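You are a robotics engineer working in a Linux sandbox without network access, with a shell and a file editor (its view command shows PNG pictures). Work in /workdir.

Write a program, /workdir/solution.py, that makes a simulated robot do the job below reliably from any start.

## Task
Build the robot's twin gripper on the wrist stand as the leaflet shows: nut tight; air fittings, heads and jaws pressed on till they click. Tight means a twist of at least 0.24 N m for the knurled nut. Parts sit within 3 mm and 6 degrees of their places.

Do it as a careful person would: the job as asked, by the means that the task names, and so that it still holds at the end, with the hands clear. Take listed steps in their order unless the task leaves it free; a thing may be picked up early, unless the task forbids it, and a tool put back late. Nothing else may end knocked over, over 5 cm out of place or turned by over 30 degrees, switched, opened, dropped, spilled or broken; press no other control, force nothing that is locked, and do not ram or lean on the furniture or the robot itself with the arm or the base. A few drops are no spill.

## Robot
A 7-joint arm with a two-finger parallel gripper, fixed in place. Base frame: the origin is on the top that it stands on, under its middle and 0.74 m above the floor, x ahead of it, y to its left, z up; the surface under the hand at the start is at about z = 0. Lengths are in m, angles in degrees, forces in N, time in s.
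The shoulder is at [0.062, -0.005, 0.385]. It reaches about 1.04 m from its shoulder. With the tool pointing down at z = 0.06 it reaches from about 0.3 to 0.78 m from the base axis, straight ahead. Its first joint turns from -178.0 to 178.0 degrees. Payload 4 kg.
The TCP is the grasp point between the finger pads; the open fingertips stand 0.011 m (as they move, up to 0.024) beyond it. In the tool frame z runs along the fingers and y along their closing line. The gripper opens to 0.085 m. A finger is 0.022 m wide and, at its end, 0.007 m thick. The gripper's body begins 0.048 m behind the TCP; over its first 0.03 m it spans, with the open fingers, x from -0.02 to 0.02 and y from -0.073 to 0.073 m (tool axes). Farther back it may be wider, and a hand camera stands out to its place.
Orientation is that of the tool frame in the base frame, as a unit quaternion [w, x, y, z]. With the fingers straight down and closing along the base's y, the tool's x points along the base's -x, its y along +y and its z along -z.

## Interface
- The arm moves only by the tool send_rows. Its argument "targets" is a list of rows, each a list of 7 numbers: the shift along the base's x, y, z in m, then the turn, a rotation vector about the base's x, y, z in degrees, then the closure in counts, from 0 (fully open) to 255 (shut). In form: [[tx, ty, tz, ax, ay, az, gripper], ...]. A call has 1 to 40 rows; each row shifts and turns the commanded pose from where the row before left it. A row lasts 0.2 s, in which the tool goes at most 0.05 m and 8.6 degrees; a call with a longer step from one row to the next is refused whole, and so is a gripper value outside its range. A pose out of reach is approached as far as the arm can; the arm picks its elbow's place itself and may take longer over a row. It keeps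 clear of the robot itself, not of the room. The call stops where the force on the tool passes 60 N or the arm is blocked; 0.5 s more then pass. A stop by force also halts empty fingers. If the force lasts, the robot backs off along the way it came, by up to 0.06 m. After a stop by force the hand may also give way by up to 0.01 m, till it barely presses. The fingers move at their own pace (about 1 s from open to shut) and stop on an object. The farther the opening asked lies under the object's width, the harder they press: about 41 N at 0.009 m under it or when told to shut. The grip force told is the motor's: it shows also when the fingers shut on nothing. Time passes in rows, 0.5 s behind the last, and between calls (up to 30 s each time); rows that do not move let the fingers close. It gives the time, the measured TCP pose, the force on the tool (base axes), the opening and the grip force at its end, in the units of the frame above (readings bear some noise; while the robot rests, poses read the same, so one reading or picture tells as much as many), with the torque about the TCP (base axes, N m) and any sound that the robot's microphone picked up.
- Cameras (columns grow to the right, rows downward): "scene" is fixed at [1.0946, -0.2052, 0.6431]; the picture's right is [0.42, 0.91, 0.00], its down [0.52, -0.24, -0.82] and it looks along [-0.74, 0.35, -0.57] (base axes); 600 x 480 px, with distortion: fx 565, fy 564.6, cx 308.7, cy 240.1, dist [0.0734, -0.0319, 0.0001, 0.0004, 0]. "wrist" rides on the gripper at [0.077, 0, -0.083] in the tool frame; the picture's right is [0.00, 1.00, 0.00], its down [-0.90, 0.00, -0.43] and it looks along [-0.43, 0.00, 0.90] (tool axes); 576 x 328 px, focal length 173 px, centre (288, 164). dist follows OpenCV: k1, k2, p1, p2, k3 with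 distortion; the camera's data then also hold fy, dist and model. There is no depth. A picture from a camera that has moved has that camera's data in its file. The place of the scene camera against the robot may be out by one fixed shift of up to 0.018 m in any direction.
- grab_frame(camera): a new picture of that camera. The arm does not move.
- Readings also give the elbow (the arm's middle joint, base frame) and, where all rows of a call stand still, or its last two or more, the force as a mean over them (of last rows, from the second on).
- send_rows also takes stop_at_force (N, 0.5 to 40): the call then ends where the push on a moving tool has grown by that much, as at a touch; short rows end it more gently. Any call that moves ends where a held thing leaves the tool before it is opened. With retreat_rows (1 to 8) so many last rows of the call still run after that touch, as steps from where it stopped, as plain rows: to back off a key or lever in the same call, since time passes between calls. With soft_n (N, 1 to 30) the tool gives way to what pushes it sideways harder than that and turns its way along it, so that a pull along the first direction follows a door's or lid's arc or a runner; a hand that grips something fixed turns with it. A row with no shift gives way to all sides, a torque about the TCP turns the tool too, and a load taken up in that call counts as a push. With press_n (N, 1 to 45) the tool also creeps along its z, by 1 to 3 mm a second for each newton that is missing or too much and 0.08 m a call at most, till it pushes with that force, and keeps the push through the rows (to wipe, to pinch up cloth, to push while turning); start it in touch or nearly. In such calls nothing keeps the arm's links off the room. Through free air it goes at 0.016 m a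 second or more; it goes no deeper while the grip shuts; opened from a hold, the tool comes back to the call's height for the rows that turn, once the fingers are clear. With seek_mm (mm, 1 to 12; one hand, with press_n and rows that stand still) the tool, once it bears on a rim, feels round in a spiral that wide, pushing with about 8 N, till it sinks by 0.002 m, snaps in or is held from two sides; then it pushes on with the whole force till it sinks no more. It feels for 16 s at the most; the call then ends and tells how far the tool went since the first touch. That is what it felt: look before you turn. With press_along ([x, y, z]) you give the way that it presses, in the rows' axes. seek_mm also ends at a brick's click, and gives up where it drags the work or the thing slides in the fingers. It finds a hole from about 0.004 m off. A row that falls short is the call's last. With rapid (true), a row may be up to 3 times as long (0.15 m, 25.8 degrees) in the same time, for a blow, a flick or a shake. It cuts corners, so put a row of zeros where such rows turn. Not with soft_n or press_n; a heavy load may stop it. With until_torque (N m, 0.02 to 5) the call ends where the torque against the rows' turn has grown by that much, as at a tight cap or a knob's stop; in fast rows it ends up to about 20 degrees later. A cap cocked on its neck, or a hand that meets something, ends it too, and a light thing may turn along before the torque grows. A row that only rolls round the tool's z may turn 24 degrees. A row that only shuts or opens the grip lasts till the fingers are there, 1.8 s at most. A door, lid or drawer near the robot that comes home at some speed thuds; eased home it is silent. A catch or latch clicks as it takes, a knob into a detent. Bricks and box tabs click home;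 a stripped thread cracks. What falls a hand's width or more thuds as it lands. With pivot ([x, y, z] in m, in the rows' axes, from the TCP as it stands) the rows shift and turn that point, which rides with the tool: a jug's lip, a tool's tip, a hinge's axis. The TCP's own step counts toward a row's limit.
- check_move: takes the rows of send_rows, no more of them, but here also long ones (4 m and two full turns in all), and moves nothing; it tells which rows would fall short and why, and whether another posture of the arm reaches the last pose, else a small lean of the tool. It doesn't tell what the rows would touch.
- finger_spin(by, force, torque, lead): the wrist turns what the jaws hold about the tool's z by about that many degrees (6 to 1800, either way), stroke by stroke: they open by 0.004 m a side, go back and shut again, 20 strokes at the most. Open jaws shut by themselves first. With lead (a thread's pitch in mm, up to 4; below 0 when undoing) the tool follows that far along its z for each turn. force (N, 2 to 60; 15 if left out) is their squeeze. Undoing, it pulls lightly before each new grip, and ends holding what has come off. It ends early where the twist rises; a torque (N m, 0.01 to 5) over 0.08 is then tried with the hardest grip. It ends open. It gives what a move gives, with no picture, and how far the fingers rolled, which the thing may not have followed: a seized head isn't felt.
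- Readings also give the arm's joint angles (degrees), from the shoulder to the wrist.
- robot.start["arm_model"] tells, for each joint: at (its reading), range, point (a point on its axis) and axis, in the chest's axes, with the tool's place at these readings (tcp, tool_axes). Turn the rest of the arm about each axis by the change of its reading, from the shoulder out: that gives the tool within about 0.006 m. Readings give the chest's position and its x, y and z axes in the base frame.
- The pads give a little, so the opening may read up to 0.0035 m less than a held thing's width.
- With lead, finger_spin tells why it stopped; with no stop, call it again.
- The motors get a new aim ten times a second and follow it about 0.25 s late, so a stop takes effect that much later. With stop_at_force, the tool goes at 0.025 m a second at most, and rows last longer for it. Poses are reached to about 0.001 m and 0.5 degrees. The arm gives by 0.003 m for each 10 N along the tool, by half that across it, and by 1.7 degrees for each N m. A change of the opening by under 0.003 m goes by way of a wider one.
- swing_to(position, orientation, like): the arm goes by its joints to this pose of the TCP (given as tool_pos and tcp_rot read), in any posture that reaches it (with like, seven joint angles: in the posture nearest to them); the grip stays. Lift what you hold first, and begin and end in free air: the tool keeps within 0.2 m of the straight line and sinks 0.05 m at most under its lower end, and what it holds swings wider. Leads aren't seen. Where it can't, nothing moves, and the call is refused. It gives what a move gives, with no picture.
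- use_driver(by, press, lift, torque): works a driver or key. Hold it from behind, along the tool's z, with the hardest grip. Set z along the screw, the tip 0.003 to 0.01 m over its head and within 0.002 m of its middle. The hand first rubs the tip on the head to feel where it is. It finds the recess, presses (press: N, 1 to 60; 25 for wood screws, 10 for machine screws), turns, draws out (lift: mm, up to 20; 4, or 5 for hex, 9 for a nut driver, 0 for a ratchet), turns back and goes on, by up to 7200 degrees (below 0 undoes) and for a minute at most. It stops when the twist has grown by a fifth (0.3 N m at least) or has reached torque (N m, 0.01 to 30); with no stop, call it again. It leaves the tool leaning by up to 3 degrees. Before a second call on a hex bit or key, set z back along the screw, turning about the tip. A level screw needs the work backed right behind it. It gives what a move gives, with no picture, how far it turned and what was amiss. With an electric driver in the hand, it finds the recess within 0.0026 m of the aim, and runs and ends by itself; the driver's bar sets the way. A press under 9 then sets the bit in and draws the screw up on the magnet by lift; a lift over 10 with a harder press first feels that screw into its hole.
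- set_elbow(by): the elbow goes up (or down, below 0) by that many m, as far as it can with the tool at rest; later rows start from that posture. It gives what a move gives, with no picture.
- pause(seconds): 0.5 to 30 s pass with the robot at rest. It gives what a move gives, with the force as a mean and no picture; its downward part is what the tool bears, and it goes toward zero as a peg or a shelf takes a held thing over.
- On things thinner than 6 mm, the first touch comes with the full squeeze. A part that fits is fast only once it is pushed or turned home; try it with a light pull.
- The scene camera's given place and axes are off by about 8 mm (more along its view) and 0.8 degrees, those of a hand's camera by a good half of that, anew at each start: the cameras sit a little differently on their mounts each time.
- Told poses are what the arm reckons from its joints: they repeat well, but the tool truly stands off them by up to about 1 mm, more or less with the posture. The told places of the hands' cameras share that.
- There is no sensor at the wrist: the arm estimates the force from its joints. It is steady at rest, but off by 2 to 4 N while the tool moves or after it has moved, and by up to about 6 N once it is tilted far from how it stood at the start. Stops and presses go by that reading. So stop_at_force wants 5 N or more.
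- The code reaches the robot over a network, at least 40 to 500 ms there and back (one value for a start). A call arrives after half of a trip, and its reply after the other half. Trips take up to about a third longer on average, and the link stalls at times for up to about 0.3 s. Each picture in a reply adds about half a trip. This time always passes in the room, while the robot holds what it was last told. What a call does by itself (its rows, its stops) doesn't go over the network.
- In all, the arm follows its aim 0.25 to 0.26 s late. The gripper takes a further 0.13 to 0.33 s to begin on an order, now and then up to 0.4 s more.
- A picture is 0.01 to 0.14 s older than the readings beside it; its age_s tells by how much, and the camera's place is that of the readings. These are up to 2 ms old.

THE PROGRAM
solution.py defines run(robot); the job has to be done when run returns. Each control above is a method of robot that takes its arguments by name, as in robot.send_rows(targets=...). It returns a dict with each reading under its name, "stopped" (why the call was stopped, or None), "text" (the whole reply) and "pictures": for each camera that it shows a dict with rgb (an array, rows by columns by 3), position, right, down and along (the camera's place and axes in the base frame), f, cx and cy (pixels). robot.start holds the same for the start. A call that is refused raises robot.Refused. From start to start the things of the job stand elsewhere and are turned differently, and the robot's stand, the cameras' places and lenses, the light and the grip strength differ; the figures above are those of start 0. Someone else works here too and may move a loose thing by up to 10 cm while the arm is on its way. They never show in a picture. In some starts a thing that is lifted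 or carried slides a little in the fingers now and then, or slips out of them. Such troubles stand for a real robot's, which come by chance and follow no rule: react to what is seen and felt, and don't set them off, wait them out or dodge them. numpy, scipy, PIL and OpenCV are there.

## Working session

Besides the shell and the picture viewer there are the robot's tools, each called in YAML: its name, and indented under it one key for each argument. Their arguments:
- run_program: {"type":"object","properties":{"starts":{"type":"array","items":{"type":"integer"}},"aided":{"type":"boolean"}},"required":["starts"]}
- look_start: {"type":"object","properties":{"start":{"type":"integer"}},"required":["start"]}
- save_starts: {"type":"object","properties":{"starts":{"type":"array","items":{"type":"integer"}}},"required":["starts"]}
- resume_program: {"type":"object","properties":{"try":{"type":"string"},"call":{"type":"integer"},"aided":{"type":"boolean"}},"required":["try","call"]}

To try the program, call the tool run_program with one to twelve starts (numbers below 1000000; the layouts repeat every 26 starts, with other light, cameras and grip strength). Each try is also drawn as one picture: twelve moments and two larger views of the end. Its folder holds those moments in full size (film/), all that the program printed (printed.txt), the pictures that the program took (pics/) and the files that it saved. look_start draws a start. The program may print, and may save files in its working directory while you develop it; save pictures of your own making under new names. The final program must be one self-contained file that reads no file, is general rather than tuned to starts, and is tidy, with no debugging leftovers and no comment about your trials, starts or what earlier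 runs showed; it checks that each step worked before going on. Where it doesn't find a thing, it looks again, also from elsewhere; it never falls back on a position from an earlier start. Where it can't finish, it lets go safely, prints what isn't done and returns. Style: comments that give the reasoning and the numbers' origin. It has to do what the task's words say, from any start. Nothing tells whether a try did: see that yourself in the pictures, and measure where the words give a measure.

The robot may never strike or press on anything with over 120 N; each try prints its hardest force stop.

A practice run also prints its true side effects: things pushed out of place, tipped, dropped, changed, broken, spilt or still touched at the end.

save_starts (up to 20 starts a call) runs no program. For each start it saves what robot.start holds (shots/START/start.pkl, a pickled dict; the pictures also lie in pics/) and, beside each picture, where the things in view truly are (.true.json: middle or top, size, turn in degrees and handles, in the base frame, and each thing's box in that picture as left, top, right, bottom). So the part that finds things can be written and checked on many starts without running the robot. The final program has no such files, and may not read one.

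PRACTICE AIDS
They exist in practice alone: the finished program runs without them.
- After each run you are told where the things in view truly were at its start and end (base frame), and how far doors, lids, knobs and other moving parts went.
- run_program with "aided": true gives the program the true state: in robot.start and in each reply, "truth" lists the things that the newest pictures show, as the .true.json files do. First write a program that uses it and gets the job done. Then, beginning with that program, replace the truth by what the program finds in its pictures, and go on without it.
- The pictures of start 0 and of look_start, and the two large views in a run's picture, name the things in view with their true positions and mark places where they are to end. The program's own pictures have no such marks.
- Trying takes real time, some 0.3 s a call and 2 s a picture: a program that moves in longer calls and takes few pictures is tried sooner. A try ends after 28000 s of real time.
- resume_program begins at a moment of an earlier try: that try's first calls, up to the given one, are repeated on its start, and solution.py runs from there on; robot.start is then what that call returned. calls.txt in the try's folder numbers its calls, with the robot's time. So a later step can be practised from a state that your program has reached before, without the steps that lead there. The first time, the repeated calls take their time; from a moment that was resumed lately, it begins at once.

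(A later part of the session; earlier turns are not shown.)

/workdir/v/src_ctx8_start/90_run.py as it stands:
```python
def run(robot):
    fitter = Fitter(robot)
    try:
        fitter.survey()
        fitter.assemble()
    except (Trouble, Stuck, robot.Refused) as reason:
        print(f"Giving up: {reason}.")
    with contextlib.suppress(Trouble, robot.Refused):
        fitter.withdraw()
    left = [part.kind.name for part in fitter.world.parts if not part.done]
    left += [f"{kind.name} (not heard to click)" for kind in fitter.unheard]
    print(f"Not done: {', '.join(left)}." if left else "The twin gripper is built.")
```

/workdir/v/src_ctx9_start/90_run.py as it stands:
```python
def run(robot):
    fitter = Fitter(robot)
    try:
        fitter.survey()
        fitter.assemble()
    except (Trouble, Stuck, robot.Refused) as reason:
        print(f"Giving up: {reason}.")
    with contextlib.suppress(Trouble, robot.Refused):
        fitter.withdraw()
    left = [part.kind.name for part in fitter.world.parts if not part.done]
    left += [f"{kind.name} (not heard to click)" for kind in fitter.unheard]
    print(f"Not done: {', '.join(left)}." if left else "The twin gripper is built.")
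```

```bash
cd /workdir && cat src/80_fitter.py src/90_run.py
```

```text
# ------------------------------------------------------------------- the job

HOVER = 0.012           # the last look at a seat is taken from this far above the first touch
# The arm gives by 3 mm for each 10 N, so aiming this far below a seat presses with 13 N. A catch
# takes at 3 to 10 N and opens as easily; less than this lets the opening fingers drag it open.
PRELOAD = 0.004
FELT_WITHIN = 0.0025    # the task allows 3 mm, and a touch tells a height to about 1 mm


class Fitter(Scout):
    """Picks the parts up and fits them."""

    def __init__(self, robot):
        super().__init__(robot)
        self.plan = None            # by which the part in the hand was taken
        self.as_grasped = None      # its pose in the tool frame at that moment
        self.down_at_grasp = None   # in the tool frame
        self.unheard = []           # the kinds of which a part wasn't heard to click

    def spin(self):
        return self.arm.stance(self.arm.aim)[5]

    def take(self, part, aside):
        """Grasps a part, if a last look from close by finds it where it was."""
        world = self.world
        plan, planned_at = plan_grasp(world, part, self.spin(), aside), part.pose
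        if plan.hold is None:
            self.make_room(part, aside)
            raise Trouble(f"the {part.kind.name} was hemmed in")
        relative = plan.hold.frame @ plan.hold.tool
        self.arm.set_opening(plan.opening)
        self.travel(nudged(part.pose @ relative, plan.way_in * LOOK_OFF), plan.way_in)
        world.confirm(part, self.look())
        DEBUG("confirm", part, planned_at, plan)
        if part.pose is None or not alike(planned_at @ relative, part.pose @ relative, 0.005, 6):
            raise Trouble(f"the {part.kind.name} isn't where it was seen")
        self.close_on(part, plan)

    def make_room(self, part, aside):
        """Puts the nearest loose part aside; if there is none, slides this one into the open."""
        near = [other for other in self.world.parts
                if other is not part and other.pose is not None and not other.seated
                and norm(other.middle - part.middle) < other.kind.shape.radius + 0.12]
        if near and not aside:
            with contextlib.suppress(Stuck):
                self.fit(min(near, key=lambda other: norm(other.middle - part.middle)), aside=True)
                return
        self.slide(part)

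    def slide(self, part):
        arm, plan = self.arm, plan_slide(self.world, part)
        if self.held or plan is None:
            raise Stuck(f"there is no way to get at the {part.kind.name} where it is")
        opening, way_in, start, end = plan
        arm.set_opening(opening)
        self.travel(nudged(start, way_in * LOOK_OFF), way_in)
        part.tries.append(start)
        if not arm.move([start], 0.005, stop_at_force=10):
            arm.set_opening(0)
            # The heaviest part weighs under 4 N, so 12 N mean that something is in the way.
            arm.move([end], 0.005, stop_at_force=12)
            arm.set_opening(opening)
        DEBUG("slid", part.kind.name, opening, (arm.aim - end)[:3, 3] * 1000)
        part.pose = nudged(part.pose, (arm.aim - start)[:3, 3])
        self.world.forget(part)
        out = nudged(arm.aim if opening else start, way_in * 0.03)
        arm.move([out] if opening else [start, out], 0.006, stop_at_force=12)

    def close_on(self, part, plan):
        """Goes in and shuts the fingers. If they miss the part, they come out again."""
        arm, hold = self.arm, plan.hold
        grasp = part.pose @ hold.frame @ hold.tool
        arm.move([nudged(grasp, plan.way_in * LOOK_OFF * 0.8)], 0.01)
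        stopped = arm.move([grasp], 0.005, stop_at_force=10)
        if not stopped:
            arm.set_opening(0)
        DEBUG("closed", part, stopped)
        # The pads give, so the opening reads up to 3.5 mm less than the width.
        if not stopped and -3.7 < arm.opening / MM - hold.grip.width < 2.5:
            # A long part that was moved since the last look may be held all the same. Then under
            # 0.4 of its edges fit; if they don't at a second grasp either, the light is to blame.
            share = self.measure_grasp(part, plan)
            if share > 0.33 or part.kind.shape.radius < 0.04 or part.tries:
                self.world.views, part.tries = [], []
                return
        self.held = None
        part.tries.append(grasp)
        arm.set_opening(plan.opening)
        arm.move([nudged(grasp, plan.way_in * LOOK_OFF)], 0.01)
        self.world.forget(part)
        raise Trouble(f"the grasp on the {part.kind.name} failed")

    def measure_grasp(self, part, plan):
        """Works out how the part sits in the hand. Returns the share of its edges that agree."""
        arm, hold = self.arm, plan.hold
        # The pads centre the part and square it; in their own plane it stays as it stood.
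        seen = inverse(arm.pose) @ part.pose @ hold.frame
        frame = inverse(hold.tool)
        frame = turn("y", bearing(frame[::2, 2]) - bearing(seen[::2, 2])) @ frame
        frame[:3, 3] = seen[:3, 3] * [1, 0, 1]
        self.held, self.plan, self.down_at_grasp = part, plan, -arm.pose[2, :3]
        self.in_hand = self.as_grasped = frame @ inverse(hold.frame)
        # A hexagon can roll along the pads. With the part still down, one view tells how far.
        view = self.view()
        fits = [self.match_held(view, self.down_at_grasp, (0, along * MM, 0), (0.0003, MM, 1.5))
                for along in (0, -2, 2)]
        share, self.in_hand = max(fits, key=first_item)
        self.as_grasped = self.in_hand
        DEBUG("grasped", part, share)
        return share

    def match_held(self, view, down, start, spread):
        """Fits the held part's motion between the pads: down, level, and a turn.

        Returns the share of its edges that fit, less a little for a great motion, and its pose.
        """
        down = down * [1, 0, 1] / norm(down[::2])
        pads = shift(z=fingertip(view.opening) - 0.01)
        back = inverse(self.world.camera.mount)

        def in_hand(motion):
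            offset = down * motion[0] + np.cross(down, [0, 1, 0]) * motion[1]
            return shift(*offset) @ pads @ turn("y", motion[2]) @ inverse(pads) @ self.as_grasped

        sighting = Sighting(view, self.held.kind.shape, lambda x: back @ in_hand(x + start), [])
        unknowns, share = fit_edges([sighting], spread, (4, 2.5, 1.5))
        motion = unknowns + start
        return share - np.abs(motion) @ (3, 20, 0.006), in_hand(motion)

    def refit_held(self, view):
        """Sees whether the part has slid or turned in the fingers since it was grasped."""
        downs = [-self.arm.pose[2, :3], self.down_at_grasp]
        still = self.match_held(view, downs[0], (0, 0, 0), (0.0005, 0.0003, 0.5))
        # One view hardly tells a distance, so it counts that a part can only slide down.
        starts = [(slide * MM, 0, 0) for slide in range(0, 31, 3)] + [
            (slide * MM, 0, degrees) for slide in (0, 4, 8) for degrees in (-16, -8, 8, 16)]
        slid = max((self.match_held(view, down, start, (0.002, 0.0003 + start[0] / 20, 3))
                    for down in downs[:1 + (downs[0] @ downs[1] < 0.97)] for start in starts),
                   key=first_item)
        # With more freedom a fit always meets some more edges.
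        self.in_hand = (slid if slid[0] > still[0] + 0.12 else still)[1]
        DEBUG("held", self.held, still, slid)
        self.held.pose = self.arm.pose @ self.in_hand

    def let_go(self, pose):
        """Opens the fingers and takes the hand away from the part, which stays at this pose."""
        self.held.pose, self.held = pose, None
        self.arm.set_opening(max(self.arm.opening, self.plan.hold.grip.width * MM) + RELEASE)
        self.back_off()

    def hold_now(self):
        frame = self.plan.hold.frame
        return Hold(self.plan.hold.grip, frame, inverse(self.in_hand @ frame), 0)

    def set_down(self):
        """Puts the held part on a free spot, to be taken better from there."""
        goal = place_for(self.world, self.held, self.hold_now(), self.plan.pitch, self.spin())
        if goal is None:
            # It has turned too far in the fingers to be put down straight.
            self.in_hand = self.as_grasped
            goal = place_for(self.world, self.held, self.plan.hold, self.plan.pitch, self.spin())
        if goal is None:
            raise Stuck(f"there is no place to put the {self.held.kind.name} down")
        self.travel(nudged(goal @ inverse(self.in_hand), UP * 0.025), UP)
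        expected = self.in_hand
        self.refit_held(self.view())
        tool = goal @ inverse(self.in_hand)
        if pose_cost(self.room(), tool, Body(self.arm.opening), 0.003, [UP])[1] is None:
            tool = goal @ inverse(expected)
        self.arm.move([nudged(tool, UP * 0.02)], 0.006, 3)
        self.arm.move([nudged(tool, UP * -0.008)], 0.003, stop_at_force=8)
        self.check_hold()
        DEBUG("push", self.held, tool)
        self.let_go(goal)

    def seat_seen(self, part, view):
        """The part's seat, measured in this view on what it goes onto.

        Taken from the posture in which the part goes in, this cancels the arm's own errors.
        """
        world = self.world
        base, seat = world.base_of(part), world.seat_of(part)

        def motion(x):
            return seat @ shift(*x[:3]) @ turn("z", x[3]) @ inverse(seat)

        sightings = world.sightings(base, [view], lambda x: motion(x) @ base.pose)
        unknowns = fit_edges(sightings, (0.0015, 0.0015, 0.0007, 0.7), (4, 2.5, 1.5))[0]
        DEBUG("seat", part, unknowns)
        return motion(unknowns) @ seat

    def line_up(self, part):
        """Brings the held part just above its seat. Returns the tool's pose with it seated."""
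        above = UP * (part.kind.lead_in * MM + HOVER)
        for _ in range(3):
            goal = best_release(self.room(), part.kind, self.hold_now(),
                                seat_goals(self.world, part), self.spin())[1]
            if goal is None:
                raise Trouble(f"the {part.kind.name} can't be fitted as it is held")
            self.travel(nudged(goal @ inverse(self.in_hand), above), UP)
            view = self.view()
            self.refit_held(view)
            # If it has slid further than this, the hand is brought into line anew.
            if alike(self.held.pose, nudged(goal, above), 0.005, 3):
                break
        twin = inverse(self.world.seat_of(part)) @ goal
        return self.seat_seen(part, view) @ twin @ inverse(self.in_hand)

    def push_home(self, part, tool):
        """Lowers the held part into its seat by feel.

        Returns how far above its seat it was felt to end, or None if it didn't go in.
        """
        arm, kind = self.arm, part.kind

        def lower(goal, stride=0.002, **guard):
            arm.move([nudged(tool, UP * goal)], stride, **guard)
            self.check_hold()
            DEBUG("push", part, tool)
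            return (arm.pose - tool)[2, 3]

        arm.sounds = ""
        lower(kind.lead_in * MM + 0.004, 0.004, stop_at_force=10)
        for force in (10, 15):
            # After a stop by force the hand gives way, which would pull a catch open again.
            # So for a part that clicks, the guarded moves end above the catch.
            height = lower(0.003 if kind.clicks else -PRELOAD, stop_at_force=force)
            if height < min(0.6 * kind.lead_in, 8) * MM or "snap" in arm.sounds:
                break
            # A chamfer pushes the hand toward the hole.
            aside = np.clip((arm.pose - arm.aim)[:3, 3] * [1.5, 1.5, 0], -0.002, 0.002)
            tool = nudged(tool, aside)
            lower(height + 0.002)
        else:
            return None
        if not kind.clicks:
            return height
        if kind.paired:
            # Till it is pressed, its catch holds it 1.2 mm above its seat.
            lower(max(height - 0.0015, 0.0015))
            return 0
        height = lower(height - PRELOAD if "snap" in arm.sounds else -PRELOAD)
        # The arm's give tells the push: it is kept up after the click, and doubled if none came.
        give = PRELOAD * (1 if "snap" in arm.sounds else 2)
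        if (arm.pose - arm.aim)[2, 3] < 0.7 * give:
            height = lower(max(height - give, -0.01))
        return 0 if "snap" in arm.sounds else height if abs(height) < FELT_WITHIN else None

    def insert(self, part):
        """Puts the held part in its seat. Returns whether that felt and sounded right."""
        arm, kind = self.arm, part.kind
        # What is least sure is where it sits along the pads, so later tries go to either side.
        for aside in (0, 0, 0.0015, -0.0015):
            tool = self.line_up(part)
            height = self.push_home(part, nudged(tool, np.cross(tool[:3, 1], UP) * aside))
            if height is not None:
                part.seated = True
                self.let_go(self.world.seat_of(part))
                return abs(height) < FELT_WITHIN
            arm.move([nudged(tool, UP * (kind.lead_in * MM + HOVER))], 0.004)
            self.check_hold()
        raise Trouble(f"the {kind.name} won't go into its seat")

    def tighten(self, nut):
        """Runs the nut down its thread till it is tight. Returns whether it went the whole way."""
        arm, grip = self.arm, NUT.grips[0]
        # The fingertips start level with the knurl's lower edge, and follow it down.
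        hold = Hold(grip, np.eye(4), shift(z=grip.low * MM + fingertip(grip.width * MM))
                    @ POINTING_DOWN, 0)
        arm.set_opening(grip.width * MM + 0.016)
        goal = best_release(self.room(), NUT, hold, seat_goals(self.world, nut), 0)[1]
        if goal is None:
            raise Stuck("the fingers can't get at the nut")
        self.travel(nudged(goal @ hold.tool, UP * 0.04), UP)
        seat = self.world.seat_of(nut)
        start = self.seat_seen(nut, self.view()) @ inverse(seat) @ goal @ hold.tool
        tool = nudged(start, UP * (nut.pose - seat)[2, 3])
        arm.move([nudged(tool, UP * 0.02), tool], 0.005, stop_at_force=10)
        # A call turns it by about 1000 degrees, so three should do.
        for _ in range(4):
            arm.note(self.robot.finger_spin(by=1800, force=15, torque=NUT_TORQUE, lead=NUT_PITCH))
            arm.aim = arm.pose
            DEBUG("push", nut, tool)
            if tight := "torque asked" in arm.text:
                # The twist is read with some noise, so the nut gets a last, firmer turn.
                arm.note(self.robot.finger_spin(by=45, force=15, torque=1.5 * NUT_TORQUE))
                arm.aim = arm.pose
                DEBUG("text", arm.text[-110:] + arm.sounds)
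                break
        travel = (start - arm.pose)[2, 3]
        arm.set_opening(grip.width * MM + 0.016)
        self.back_off()
        if not tight:
            self.world.forget(nut)
            raise Trouble("the nut doesn't get tight")
        nut.pose = nudged(seat, UP * -NUT_TRAVEL)
        return abs(travel - NUT_TRAVEL) < FELT_WITHIN

    def looks_seated(self, part):
        """Whether a picture shows a fitted part in its seat."""
        view, pose = self.view(), part.pose
        fits = [fit_edges(self.world.sightings(part, [view],
                                               lambda x: nudged(pose, x + UP * raised)),
                          (0.001, 0.001, 0.002), (3, 2, 1.5)) + (raised,)
                for raised in np.arange(0, part.kind.lead_in + 5, 4) * MM]
        unknowns, share, raised = max(fits, key=lambda fit: fit[1] - 10 * fit[2])
        DEBUG("height", part, unknowns + UP * raised, share)
        # One view gives the height to some 3 mm, and mostly meets over 0.65 of the edges.
        return share > 0.55 and abs(unknowns[2] + raised) < 0.005

    def press(self, part):
        """Presses a part home with the fingertips. Returns whether they met it at its height."""
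        arm, tool = self.arm, plan_press(self.world, part, self.spin())
        if tool is None:
            raise Trouble(f"the fingertips can't get at the {part.kind.name}")
        arm.set_opening(part.kind.straddle * MM)
        self.travel(nudged(tool, UP * 0.025), UP)
        if not arm.move([nudged(tool, UP * 0.003)], 0.003, stop_at_force=12):
            arm.move([nudged(tool, UP * -1.3 * PRELOAD)], 0.002)
        height = (arm.pose - tool)[2, 3]
        DEBUG("pressed", part, tool)
        arm.move([nudged(tool, UP * 0.025)], 0.006)
        self.back_off()
        return abs(height) < FELT_WITHIN

    def find(self, part):
        """Looks for a lost part, which may have stayed in its seat or fallen into it."""
        self.recover(part)
        found, seat = part.pose, self.world.seat_of(part)
        if part.kind is NUT and found[2, 3] < seat[2, 3]:
            # It may be anywhere along its thread.
            seat = nudged(seat, UP * max(found[2, 3] - seat[2, 3], -NUT_TRAVEL))
        if self.world.is_next(part) and any(alike(found, seat @ twin, 0.008, 15)
                                            for twin in part.kind.twins(reversed_too=True)):
            # It is taken again only if a push doesn't bring it home, for it may be fast.
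            part.pose, part.seated = seat, True
            if not self.press(part):
                part.pose, part.seated = found, False

    def fit(self, part, aside=False):
        """Does a step of the leaflet, or only puts a part aside; after a mishap it tries again."""
        while part.attempts < 16:
            part.attempts += 1
            try:
                if self.held:
                    self.set_down()
                if part.pose is None:
                    self.find(part)
                sure = True
                if not part.seated:
                    self.take(part, aside)
                    if not self.plan.to_seat:
                        self.set_down()
                        if aside:
                            return
                        continue
                    sure = self.insert(part)
                if part.kind is NUT:
                    sure = self.tighten(part)
                if (sure and self.looks_seated(part)) or self.press(part):
                    if part.kind.paired and "pop" in self.arm.sounds:
                        self.press(self.world.base_of(part))
                    part.done = True
                    return
                self.world.forget(part)
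                raise Trouble(f"the {part.kind.name} didn't stay in its seat")
            except (Trouble, self.robot.Refused) as trouble:
                print(f"Trying again: {trouble}.")
        raise Stuck(f"the {part.kind.name} couldn't be fitted")

    def close_catches(self, latest):
        """Presses on the fitted parts, from the latest outward, till all were heard to click."""
        arm, world = self.arm, self.world
        fitted = sorted((part for part in world.parts if part.seated and part.kind.clicks),
                        key=lambda part: norm(part.middle - latest.middle))
        for afresh in (False, True):
            for part in fitted:
                if arm.catches >= len(fitted):
                    return
                with contextlib.suppress(Trouble):
                    if (afresh and part.kind is latest.kind) or not self.press(part):
                        world.forget(part)
                        self.fit(part)
                        self.press(part)
        if arm.catches < len(fitted):
            arm.catches = len(fitted)
            self.unheard.append(latest.kind)

    def assemble(self):
        """Does the leaflet's steps in their order."""
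        world = self.world
        for part in world.parts:
            if part.done:
                continue
            DEBUG("step", part)
            for other in hemmed_in(world, self.spin()) if part.kind is BAR else ():
                with contextlib.suppress(Stuck):
                    self.fit(other, aside=True)
            self.fit(part)
            waits = part.kind.paired and any(other.kind is part.kind and not other.done
                                             for other in world.parts)
            if part.kind.clicks and not waits:
                self.close_catches(part)

    def withdraw(self):
        """Leaves nothing in the hand, and the hand clear of everything."""
        if self.held:
            with contextlib.suppress(Trouble, Stuck):
                self.set_down()
        if self.held:
            # With no free spot to be had, it goes straight down till it rests on something.
            self.arm.move([nudged(self.arm.aim, UP * -self.arm.aim[2, 3])], 0.005, stop_at_force=8)
            self.let_go(self.arm.pose @ self.in_hand)
        if self.world.wall is not None:
            self.back_off()
            # From the open the way up is free, as far as the arm reaches.
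            higher = [nudged(self.arm.aim, UP * height) for height in np.arange(0, 0.11, 0.02)]
            in_reach = list(itertools.takewhile(self.room().reaches, higher))
            self.arm.move(in_reach or higher[:1], 0.02)


def run(robot):
    fitter = Fitter(robot)
    try:
        fitter.survey()
        fitter.assemble()
    except Exception as reason:     # whatever it is, the hand still has to let go safely
        print(f"Giving up: {reason}.")
    with contextlib.suppress(Trouble, robot.Refused):
        fitter.withdraw()
    left = [part.kind.name for part in fitter.world.parts if not part.done]
    left += [f"{kind.name} (not heard to click)" for kind in fitter.unheard]
    print(f"Not done: {', '.join(left)}." if left else "The twin gripper is built.")
```

```bash
cd /workdir && cat src/35_things.py dev.py t25.py t24.py; cat src/t_full.py
```

```text
# ------------------------------------------------------------------ things

@dataclass(eq=False)
class Grip:
    """A way to hold a part. In the grip's own frame the pads close along y, on the z axis."""
    frame: np.ndarray       # in the part's frame
    width: float            # in mm, like the heights
    low: float              # the stretch of the axis that the pads can bear on
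    high: float
    cost: float = 0         # how much worse than the best way it holds
    free_below: float = -99     # the fingers stay above this height, where the part is wider


def end_grips(length, reach, rolls=(0,)):
    """Grips by the two ends. They can't stand a fallen part up, but get it out of a corner."""
    return tuple(Grip(shift(z=length / 2 * MM) @ turn("z", roll) @ turn("x", side),
                      length, -reach, reach) for side in (90, -90) for roll in rolls)


@dataclass(eq=False)
class Kind:
    name: str
    shape: Shape
    period: int                 # it looks the same after this turn; 15 stands for round
    grips: tuple = ()
    falls: tuple = ()           # (axis, degrees) of the other ways it can come to lie
    reversible: bool = False    # whether it is the same upside down
    clicks: bool = False
    paired: bool = False        # two go on loose and are then pressed home together
    sunk: float = 0             # mm: how much of it the fingers must leave free at its seat
    lead_in: float = 0          # mm: how far above its seat it first meets the assembly
    top: float = 0              # mm: the height at which the fingertips can press on it
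    straddle: float = 0         # mm: their opening for that, to span a stud, a rail or a pair
    askew: float = 0            # their turn for that, from closing across the bar

    def lying(self, attitude):
        """Its pose when turned so and touching the table, with its middle over 0."""
        x, y, _ = moved(attitude, self.shape.middle)
        return shift(-x, -y, -self.shape.bottom(attitude)) @ attitude

    def rests(self):
        """The ways it can rest on the table, upright first."""
        return [self.lying(turn(axis, degrees)) for axis, degrees in (("x", 0),) + self.falls]

    def attitudes(self):
        """All the ways it can be tipped, some 20 degrees apart."""
        result = []
        for tilt in range(0, 91 if self.reversible else 181, 18):
            count = np.ceil(np.sin(np.radians(tilt)) * self.period / 22.5 + 0.01)
            result += [self.lying(turn("y", tilt) @ turn("z", roll))
                       for roll in np.arange(count) * self.period / count]
        return result

    @property
    def end_for_end(self):
        return shift(z=2 * self.shape.middle[2]) @ turn("y", 180)

    def is_upright(self, pose):
        return (abs(pose[2, 2]) if self.reversible else pose[2, 2]) > 0.5

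    def lies_flat(self, pose):
        return np.abs(pose[2, :3]).max() > 0.9999 and self.shape.bottom(pose) < MM

    def rolled_level(self, pose):
        """For a round kind, the same pose with its y level."""
        return pose @ turn("z", bearing(pose[2]) * (self.period == 15))

    def mistakable(self, pose):
        """A pose, and others that differ from it in their edges more than in their colours."""
        result = [pose]
        if self.period == 180 and self.shape.radius < 0.03:
            result += [pose @ turn("z", degrees) for degrees in (45, 90, 135)
                       if abs(pose[2, 2]) > 0.9]
        if self is HOLDER:
            result.append(pose @ turn("z", 180))
        if abs(pose[2, 2]) < 0.9 and not self.reversible:
            result.append(pose @ self.end_for_end)
        return result

    def twins(self, reversed_too=False):
        """The motions that map it onto itself."""
        turns = [turn("z", degrees) for degrees in range(0, 360, self.period)]
        if reversed_too and self.reversible:
            turns += [self.end_for_end @ one for one in turns]
        return turns


@dataclass(eq=False)
class Thing:
    kind: Kind
    pose: np.ndarray = None     # None while it isn't known
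    base: Kind = None           # what it goes onto
    seat: np.ndarray = None     # where it belongs, in the stand's frame
    seated: bool = False
    done: bool = False          # seated, fast and checked
    attempts: int = 0
    last_seen: np.ndarray = None
    tries: list = field(default_factory=list)       # tool poses from which a grasp failed

    @property
    def middle(self):
        return moved(self.pose, self.kind.shape.middle)


SIDE, END, OVER = ("y", 90), ("x", 90), ("y", 180)
ALONG_X, ALONG_Y = turn("z", -90), np.eye(4)        # the closing line, in the part's frame
LEAFLET = Kind("leaflet", leaflet_shape(), 360)
STAND = Kind("wrist stand", stand_shape(), 180)
HOLDER = Kind("dowel holder", holder_shape(), 360)
MOUNT = Kind("robot's mount", mount_shape(), 360)
THICK_DOWEL, THIN_DOWEL = (
    Kind(name, dowel_shape(width / 2), 15,
         (Grip(ALONG_Y, width, 1.5, 30.5), end_grips(32, width / 2 - 1)[0]), (SIDE,),
         reversible=True, sunk=13, lead_in=13, top=32)
    for name, width in (("thick dowel", 16), ("thin dowel", 12)))
BAR = Kind("carrier bar", bar_shape(), 360,
           tuple(Grip(shift(offset * MM) @ turn("z", side), 44, 0, 12, abs(offset) / 15)
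                 for side in (0, 180) for offset in (0, 20, -20, 40, -40, 70, -70, 105, -105)),
           (("x", 180),), lead_in=36, top=12, straddle=18)
WASHER = Kind("thick washer", washer_shape(), 15, (Grip(ALONG_Y, 30, 0, 10), end_grips(10, 14)[0]),
              (SIDE,), reversible=True, lead_in=24, top=10, straddle=18)
NUT = Kind("knurled nut", nut_shape(), 15, (Grip(ALONG_Y, 35.5, 9, 22), *end_grips(22, 10)),
           (SIDE, OVER), sunk=6, lead_in=5, top=22, straddle=18)
# The fingers close on a fitting's cap or on its hexagon, which is 15 to 18 mm across.
FITTING = Kind("air fitting", fitting_shape(), 15,
               (Grip(ALONG_Y, 16.5, 22, 37), *end_grips(37, 3)), (SIDE, OVER),
               clicks=True, sunk=11, lead_in=10, top=37)
BLUE_HEAD, ORANGE_HEAD = (
    Kind(colour + " gripper head", head_shape(colour), 180,
         (Grip(ALONG_X, 42, 4, 31), Grip(ALONG_Y, 64.3, 45, 54, cost=8, free_below=45.5)),
         (SIDE, END, OVER), clicks=True, sunk=16, lead_in=9, top=32, straddle=31, askew=90)
    for colour in ("blue", "orange"))
# The jaws stand out beyond the bar's sides, so a push on just one levers their head's catch open.
BLACK_JAW, WHITE_JAW = (
    Kind(colour + " vee jaw", jaw_shape(colour), 180,
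         (Grip(ALONG_X, 28, 12, 43), Grip(ALONG_Y, 18, 2, 18, cost=1),
          *(Grip(shift(x * MM), 18, 2, 43, cost=3) for x in (-12, 12)), *end_grips(44, 8, (0, 90))),
         (END, SIDE, OVER), clicks=True, paired=True, lead_in=11, top=44, straddle=49)
    for colour in ("black", "white"))

# The leaflet's steps: each part, what it goes onto, and its seat in the stand's frame (mm, from
# the shapes and from where the parts come to rest). The nut's is where it meets the thread.
STEPS = [(kind, base, shift(x * MM, y * MM, z * MM)) for kind, base, x, y, z in (
    (THICK_DOWEL, STAND, -31, 0, 47), (THIN_DOWEL, STAND, 31, 0, 47), (BAR, STAND, 0, 0, 60),
    (WASHER, BAR, 0, 0, 72), (NUT, BAR, 0, 0, 91),
    (FITTING, BAR, -113, 0, 62), (FITTING, BAR, 113, 0, 62),
    (BLUE_HEAD, BAR, -69, 0, 72), (ORANGE_HEAD, BAR, 69, 0, 72),
    (BLACK_JAW, BLUE_HEAD, -69, -28, 116), (BLACK_JAW, BLUE_HEAD, -69, 28, 116),
    (WHITE_JAW, ORANGE_HEAD, 69, -28, 116), (WHITE_JAW, ORANGE_HEAD, 69, 28, 116))]
NUT_TRAVEL = 0.009      # six turns of its thread take it down onto the washer
NUT_PITCH = 1.5         # mm
NUT_TORQUE = 0.3        # N m: a quarter over what the task asks


from tools import *
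import core
from core import *
import glob,time
KINDS={k.name:k for k in vars(core).values() if isinstance(k,Kind)}
def tpose(t): return shift(t['centre'][0],t['centre'][1],t['foot_top_z'][0])@turn('z',t['yaw'])
def truths(L):
    out=[]
    for l in L:
        for t in l['truth'] or []:
            if not any(o['name']==t['name'] and norm(np.array(o['centre'])-t['centre'])<0.004 for o in out): out.append(t)
    return out
def error(kind,pose,T):
    ts=[t for t in T if t['name']==kind.name]
    if not ts: return None
    m=moved(pose,kind.shape.middle); t=min(ts,key=lambda t:norm(t['centre']-m))
    p=kind.period; return ((m-t['centre'])[:2]*1000).round(1).tolist(), (0 if p==15 else round(float((bearing(pose[:,0])-t['yaw']+p/2)%p-p/2),1))
def overlay(view,items,scale=2,gamma=.6):
    im=Image.fromarray(((view.image/255.).clip(0,1)**gamma*255).astype('u1'));im=im.resize((im.width*scale,im.height*scale),Image.BICUBIC);D=ImageDraw.Draw(im)
    for i,(sh,T) in enumerate(items):
        s=Sighting(view,sh,lambda x:inverse(view.pose)@T,[o for j,o in enumerate(items) if j!=i])
        k=s.edge_points(None)
        for u in (view.pixels(moved(s.place(0),sh.edges[k]))+.5)*scale: D.point([u[0],u[1]],fill=(255,0,0))
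    return im
def load(d):
    d=glob.glob(f'runs/{d}')[-1] if '_' in str(d) else sorted(glob.glob(f'runs/*_start{d}'))[-1]
    L=pickle.load(open(d+'/log.pkl','rb')); w=pickle.load(open(d+'/world.pkl','rb'))
    W=World(); W.camera.mount=w['mount']; W.wall=w['wall']; W.widen_table(w['table'])
    for t,p in zip(W.things,w['poses']): t.pose=p
    V=[View(l['pic'],W.camera,l['pose'],l['width']) for l in L]
    return W,V,L
def around(view,items,p,half=60,scale=3):
    u=view.pixels(moved(inverse(view.pose),np.array(p)))
    im=overlay(view,items,scale); return im.crop([int(scale*x) for x in (u[0]-half,u[1]-half,u[0]+half,u[1]+half)])
def state(d,i):
    """world as it was at view i of a full run"""
    d=glob.glob(f'runs/{d}')[-1] if '_' in str(d) else sorted(glob.glob(f'runs/*_start{d}'))[-1]
    L=pickle.load(open(d+'/log.pkl','rb')); w=pickle.load(open(d+'/world.pkl','rb'))
    W=World(); W.camera.mount=w['mount']; W.wall=w['wall']; W.widen_table(w['table'])
    for t,p in zip(W.things,L[i]['poses']): t.pose=p
    for p in W.parts: p.seated=p.pose is not None and norm((p.pose-W.stand.pose@p.seat)[:3,3])<.012
    return W,L
def vw(W,l): return View(l['pic'],W.camera,l['pose'],l['width'])
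def show(W,l,scale=2): return overlay(vw(W,l),[(t.kind.shape,t.pose) for t in W.known() if t.kind is not MOUNT],scale)
from dev import *
import re,sys
def lastdrop(name):
    log=open(f'runs/{name}/log.txt').read()
    return int(re.findall(r'\[(\d+) \d+s\] PRINT Trying again: the .* slipped',log)[-1])
if __name__=='__main__':
  im=Image.new('RGB',(1600,1200))
  for r,(name,kn) in enumerate((('030_start192','blue gripper head'),('030_start193','blue gripper head'),('030_start195','carrier bar'))):
    c=lastdrop(name); W,L=state(name,-1); i0=next(i for i,l in enumerate(L) if l['call']>c)
    print(name,c,i0,len(L))
    for k in range(4):
        W,L=state(name,i0+k); l=L[i0+k]; t=[t for t in l['truth'] if t['name']==kn]; print(t)
        if t: im.paste(around(vw(W,l),[(x.kind.shape,x.pose) for x in W.known() if x.kind is not MOUNT],t[0]['centre'],half=100,scale=2),(k*400,r*400))
  im.save('v/a.png')
# replay recognise on the first 8 views of full runs
from dev import *
import sys
np.set_printoptions(precision=1,suppress=True,linewidth=200)
for d in sys.argv[1:]:
    name=d.split('/')[-1]
    try: W,L=state(name,8)
    except Exception as e: print(name,e); continue
    if L[8]['poses'][2] is None: continue
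    for t in W.parts+[W.holder]: t.pose=None; t.seated=False
    W.views=[vw(W,l) for l in L[:8]]; T=truths(L[:8]); t0=time.time()
    W.recognise(W.missing())
    out=[]
    for t in W.parts+[W.holder]:
        if t.pose is None: out.append('-'+t.kind.name); continue
        e=error(t.kind,t.pose,T)
        if t is W.holder: out.append(f'H{e}')
        elif e is None or norm(e[0])>3 or abs(e[1])>6: out.append(f'!{t.kind.name}{e}')
    print(name,round(time.time()-t0),'; '.join(out),flush=True)


import pickle, time, os, traceback, json
def run(robot):
    cfg=json.load(open('/workdir/cfg.json'))
    LOG=[]; st=dict(calls=0,t=0,truth=None); out=open('log.txt','w',buffering=1)
    np.set_printoptions(precision=1,suppress=True,linewidth=200)
    def say(*a): print(f"[{st['calls']} {st['t']:.0f}s]",*a,file=out)
    class R:
        start=robot.start; Refused=robot.Refused
        def __getattr__(s,name):
            def f(**k):
                r=getattr(robot,name)(**k); st['calls']+=1; st['t']=r.get('t',st['t']); st['grip']=r.get('finger_force')
                if st['t']>cfg.get('cap',2500): raise KeyboardInterrupt
                if name=='grab_frame': st['truth']=r.get('truth')
                if r.get('stopped') or r.get('heard'): say('  *',name,{a:b for a,b in k.items() if a!='targets'},r.get('stopped'),r.get('heard'))
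                return r
            return f
    def terr(part,pose=None):
        pose=part.pose if pose is None else pose
        ts=[t for t in st['truth'] or [] if t['name']==part.kind.name]
        if not ts or pose is None: return None
        m=moved(pose,part.kind.shape.middle); t=min(ts,key=lambda t:norm(t['centre']-m)); p=part.kind.period
        return (m-t['centre'])*1000, (0 if p==15 else round(float((bearing(pose[:,0])-t['yaw']+p/2)%p-p/2),1))
    def save(name):
        W=s.world
        pickle.dump(dict(mount=W.camera.mount,poses=[t.pose for t in W.things],seated=[t.seated for t in W.things],done=[t.done for t in W.things],table=W.table_corners,wall=W.wall,closure=s.arm.closure,aim=s.arm.aim,calls=st['calls']),open(name,'wb'))
    global DEBUG
    def DEBUG(tag,*a):
        if not isinstance(tag,str): return
        arm=s.arm
        if tag=='step':
            save(f"ck_{st['calls']}.pkl"); say('STEP',a[0].kind.name,'cpu',round(time.process_time()))
            if a[0].kind.name==cfg.get('until'): raise KeyboardInterrupt
        elif tag=='confirm':
            part,was,plan=a; G=was@plan.hold.frame@plan.hold.tool
            say('confirm v%d'%(len(LOG)-1),part.kind.name,was[:3,3]*1000,'moved',None if part.pose is None else (part.pose-was)[:3,3]*1000,'err',terr(part),f'cost {plan.cost:.1f} lean {lean_of(G):.0f} spin {stance_of(G)[5]:.0f} seat {plan.to_seat} w{plan.hold.grip.width} off{plan.hold.grip.frame[0,3]*1000:.0f} pitch {plan.pitch}')
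        elif tag=='closed': say('closed',round(arm.opening*1000,1),a[1],'F',arm.force,'grip',st.get('grip'))
        elif tag=='grasped': say('grasped v%d'%(len(LOG)-1),np.zeros(3),round(a[1],2),'err',terr(a[0],arm.pose@s.in_hand)); arm_drop(a[0])
        elif tag=='held': say('held v%d'%(len(LOG)-1),(a[1][1]-s.as_grasped)[:3,3]*1000,round(a[1][0],2),'SLID' if s.in_hand is a[2][1] else '',(a[2][1]-s.as_grasped)[:3,3]*1000,round(a[2][0],2),'err',terr(a[0],arm.pose@s.in_hand))
        elif tag=='seat': say('seat v%d'%(len(LOG)-1),a[1]*[1000,1000,1000,1],0.7,'held err',terr(a[0]))
        elif tag in('push','pressed'): say(tag,(arm.pose-a[1])[:3,3]*1000,'aim',(arm.aim-a[1])[:3,3]*1000,'F',arm.force,arm.sounds,round(arm.opening*1000,1))
        elif tag=='height': say('height v%d'%(len(LOG)-1),a[1]*1000,round(a[2],2),'err',terr(a[0]))
        elif tag=='recovered': p=a[0].pose; say('recovered v%d'%(len(LOG)-1),a[0].kind.name,a[1],None if p is None else (p[:3,3]*1000,'up',p[2,:3].round(2).tolist(),'flat',a[0].kind.lies_flat(p),'err',terr(a[0])),'cpu',round(time.process_time()))
        elif tag=='text': say('text',a[0][:700].replace('\n',' | '))
        else: say(tag,*a)
    rng=np.random.default_rng(int(abs(robot.start['tool_pos'][0])*1e4+abs(robot.start['tool_pos'][1])*1e7)); dropped={}
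    def arm_drop(part):
        st['drop']=None
        if rng.random()<cfg.get('drop',0)/(1+3*dropped.get(part,0)): st['drop']=int(rng.integers(3,28)); dropped[part]=dropped.get(part,0)+1
    follow0=Arm.follow
    def follow(arm,poses,**g):
        n=st.get('drop')
        if n is None or not s.held or g: return follow0(arm,poses,**g)
        if len(poses)<=n+2: st['drop']=max(n-len(poses),0); return follow0(arm,poses,**g)
        st['drop']=None; path=[arm.aim]+poses[:min(n+3,40)]; c=int((FULL_OPENING-min(arm.opening+.012,.085))/OPENING_PER_COUNT)
        rows=[[*map(float,np.concatenate(step_between(a,b))),255 if i<len(path)-4 else c] for i,(a,b) in enumerate(zip(path,path[1:]))]
        arm.note(arm.robot.send_rows(targets=rows)); arm.aim=arm.pose; arm.closure=c
        say('FORCED DROP',s.held.kind.name,(arm.pose@s.in_hand)[:3,3]*1000); arm.text='left the tool'; return 'left the tool'
    Arm.follow=follow
    class F(Fitter):
        def calibrate(self,spins):
            ok=Fitter.calibrate(self,spins)
            if cfg.get('failcal') and not st.get('failed') and rng.random()<cfg['failcal']: st['failed']=1; say('FORCED cal fail'); return False
            return ok
        def tighten(self,nut):
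            return True if cfg.get('notight') else Fitter.tighten(self,nut)
        def view(self):
            v=Fitter.view(self)
            LOG.append(dict(pic=last['pic'],pose=self.arm.pose,width=self.arm.opening,q=self.arm.joints,truth=st['truth'],call=st['calls'],poses=[t.pose for t in self.world.things],in_hand=self.in_hand if self.held else None,held=self.world.things.index(self.held) if self.held else None,mount=self.world.camera.mount))
            return v
    last={}
    class R2(R):
        def grab_frame(s_,**k):
            r=R.__getattr__(s_,'grab_frame')(**k); last['pic']=r['pictures'][k['camera']]; return r
    import builtins
    global print
    print=lambda *a,**k: builtins.print(*a,**k) if 'file' in k else (say('PRINT',*a),builtins.print(*a))
    s=F(R2())
    try:
        if cfg.get('resume'):
            c=pickle.load(open(cfg['resume'],'rb')); W=s.world
            W.camera.mount=c['mount']; W.wall=c['wall']; W.widen_table(c['table']); s.arm.closure=c['closure']; s.arm.aim=c['aim']; st['calls']=c['calls']
            for t,p,q in zip(W.things,c['poses'],c['seated']): t.pose=p; t.seated=t.done=q
            s.arm.catches=sum(t.seated and t.kind.clicks for t in W.parts)
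            s.assemble()
        else: s.survey(); s.assemble()
        s.withdraw()
        say('DONE')
        if cfg.get('poptest'):
            arm=s.arm; jaw=s.world.parts[-1 if rng.random()<.5 else -3]
            tools=[shift(*jaw.pose[:2,3],.16+fingertip(0))@POINTING_DOWN@turn('z',side-bearing(s.world.stand.pose[:,0])) for side in (0,180)]
            tool=min(tools,key=lambda t:abs(stance_of(t)[5])); arm.set_opening(0); s.travel(nudged(tool,UP*.025),UP); arm.sounds=''
            arm.move([nudged(tool,UP*.003)],.004)
            for d in (2,4,6,8,10):
                arm.move([nudged(tool,UP*-d*MM)],.002); say('poptest',d,arm.force,arm.sounds)
                if arm.sounds: break
            arm.move([nudged(tool,UP*.03)],.006); s.close_catches(jaw); say('poptest end',arm.catches,arm.sounds)
    except KeyboardInterrupt: say('UNTIL')
    except Exception as e: say('FAIL',traceback.format_exc()); builtins.print('FAIL',repr(e))
    finally:
        pickle.dump(LOG,open('log.pkl','wb')); save('world.pkl')
        builtins.print('calls',st['calls'],'t',round(st['t']),'cpu',round(time.process_time()),'seated',sum(p.done for p in s.world.parts),'catches',s.arm.catches,'unheard',len(s.unheard))
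```

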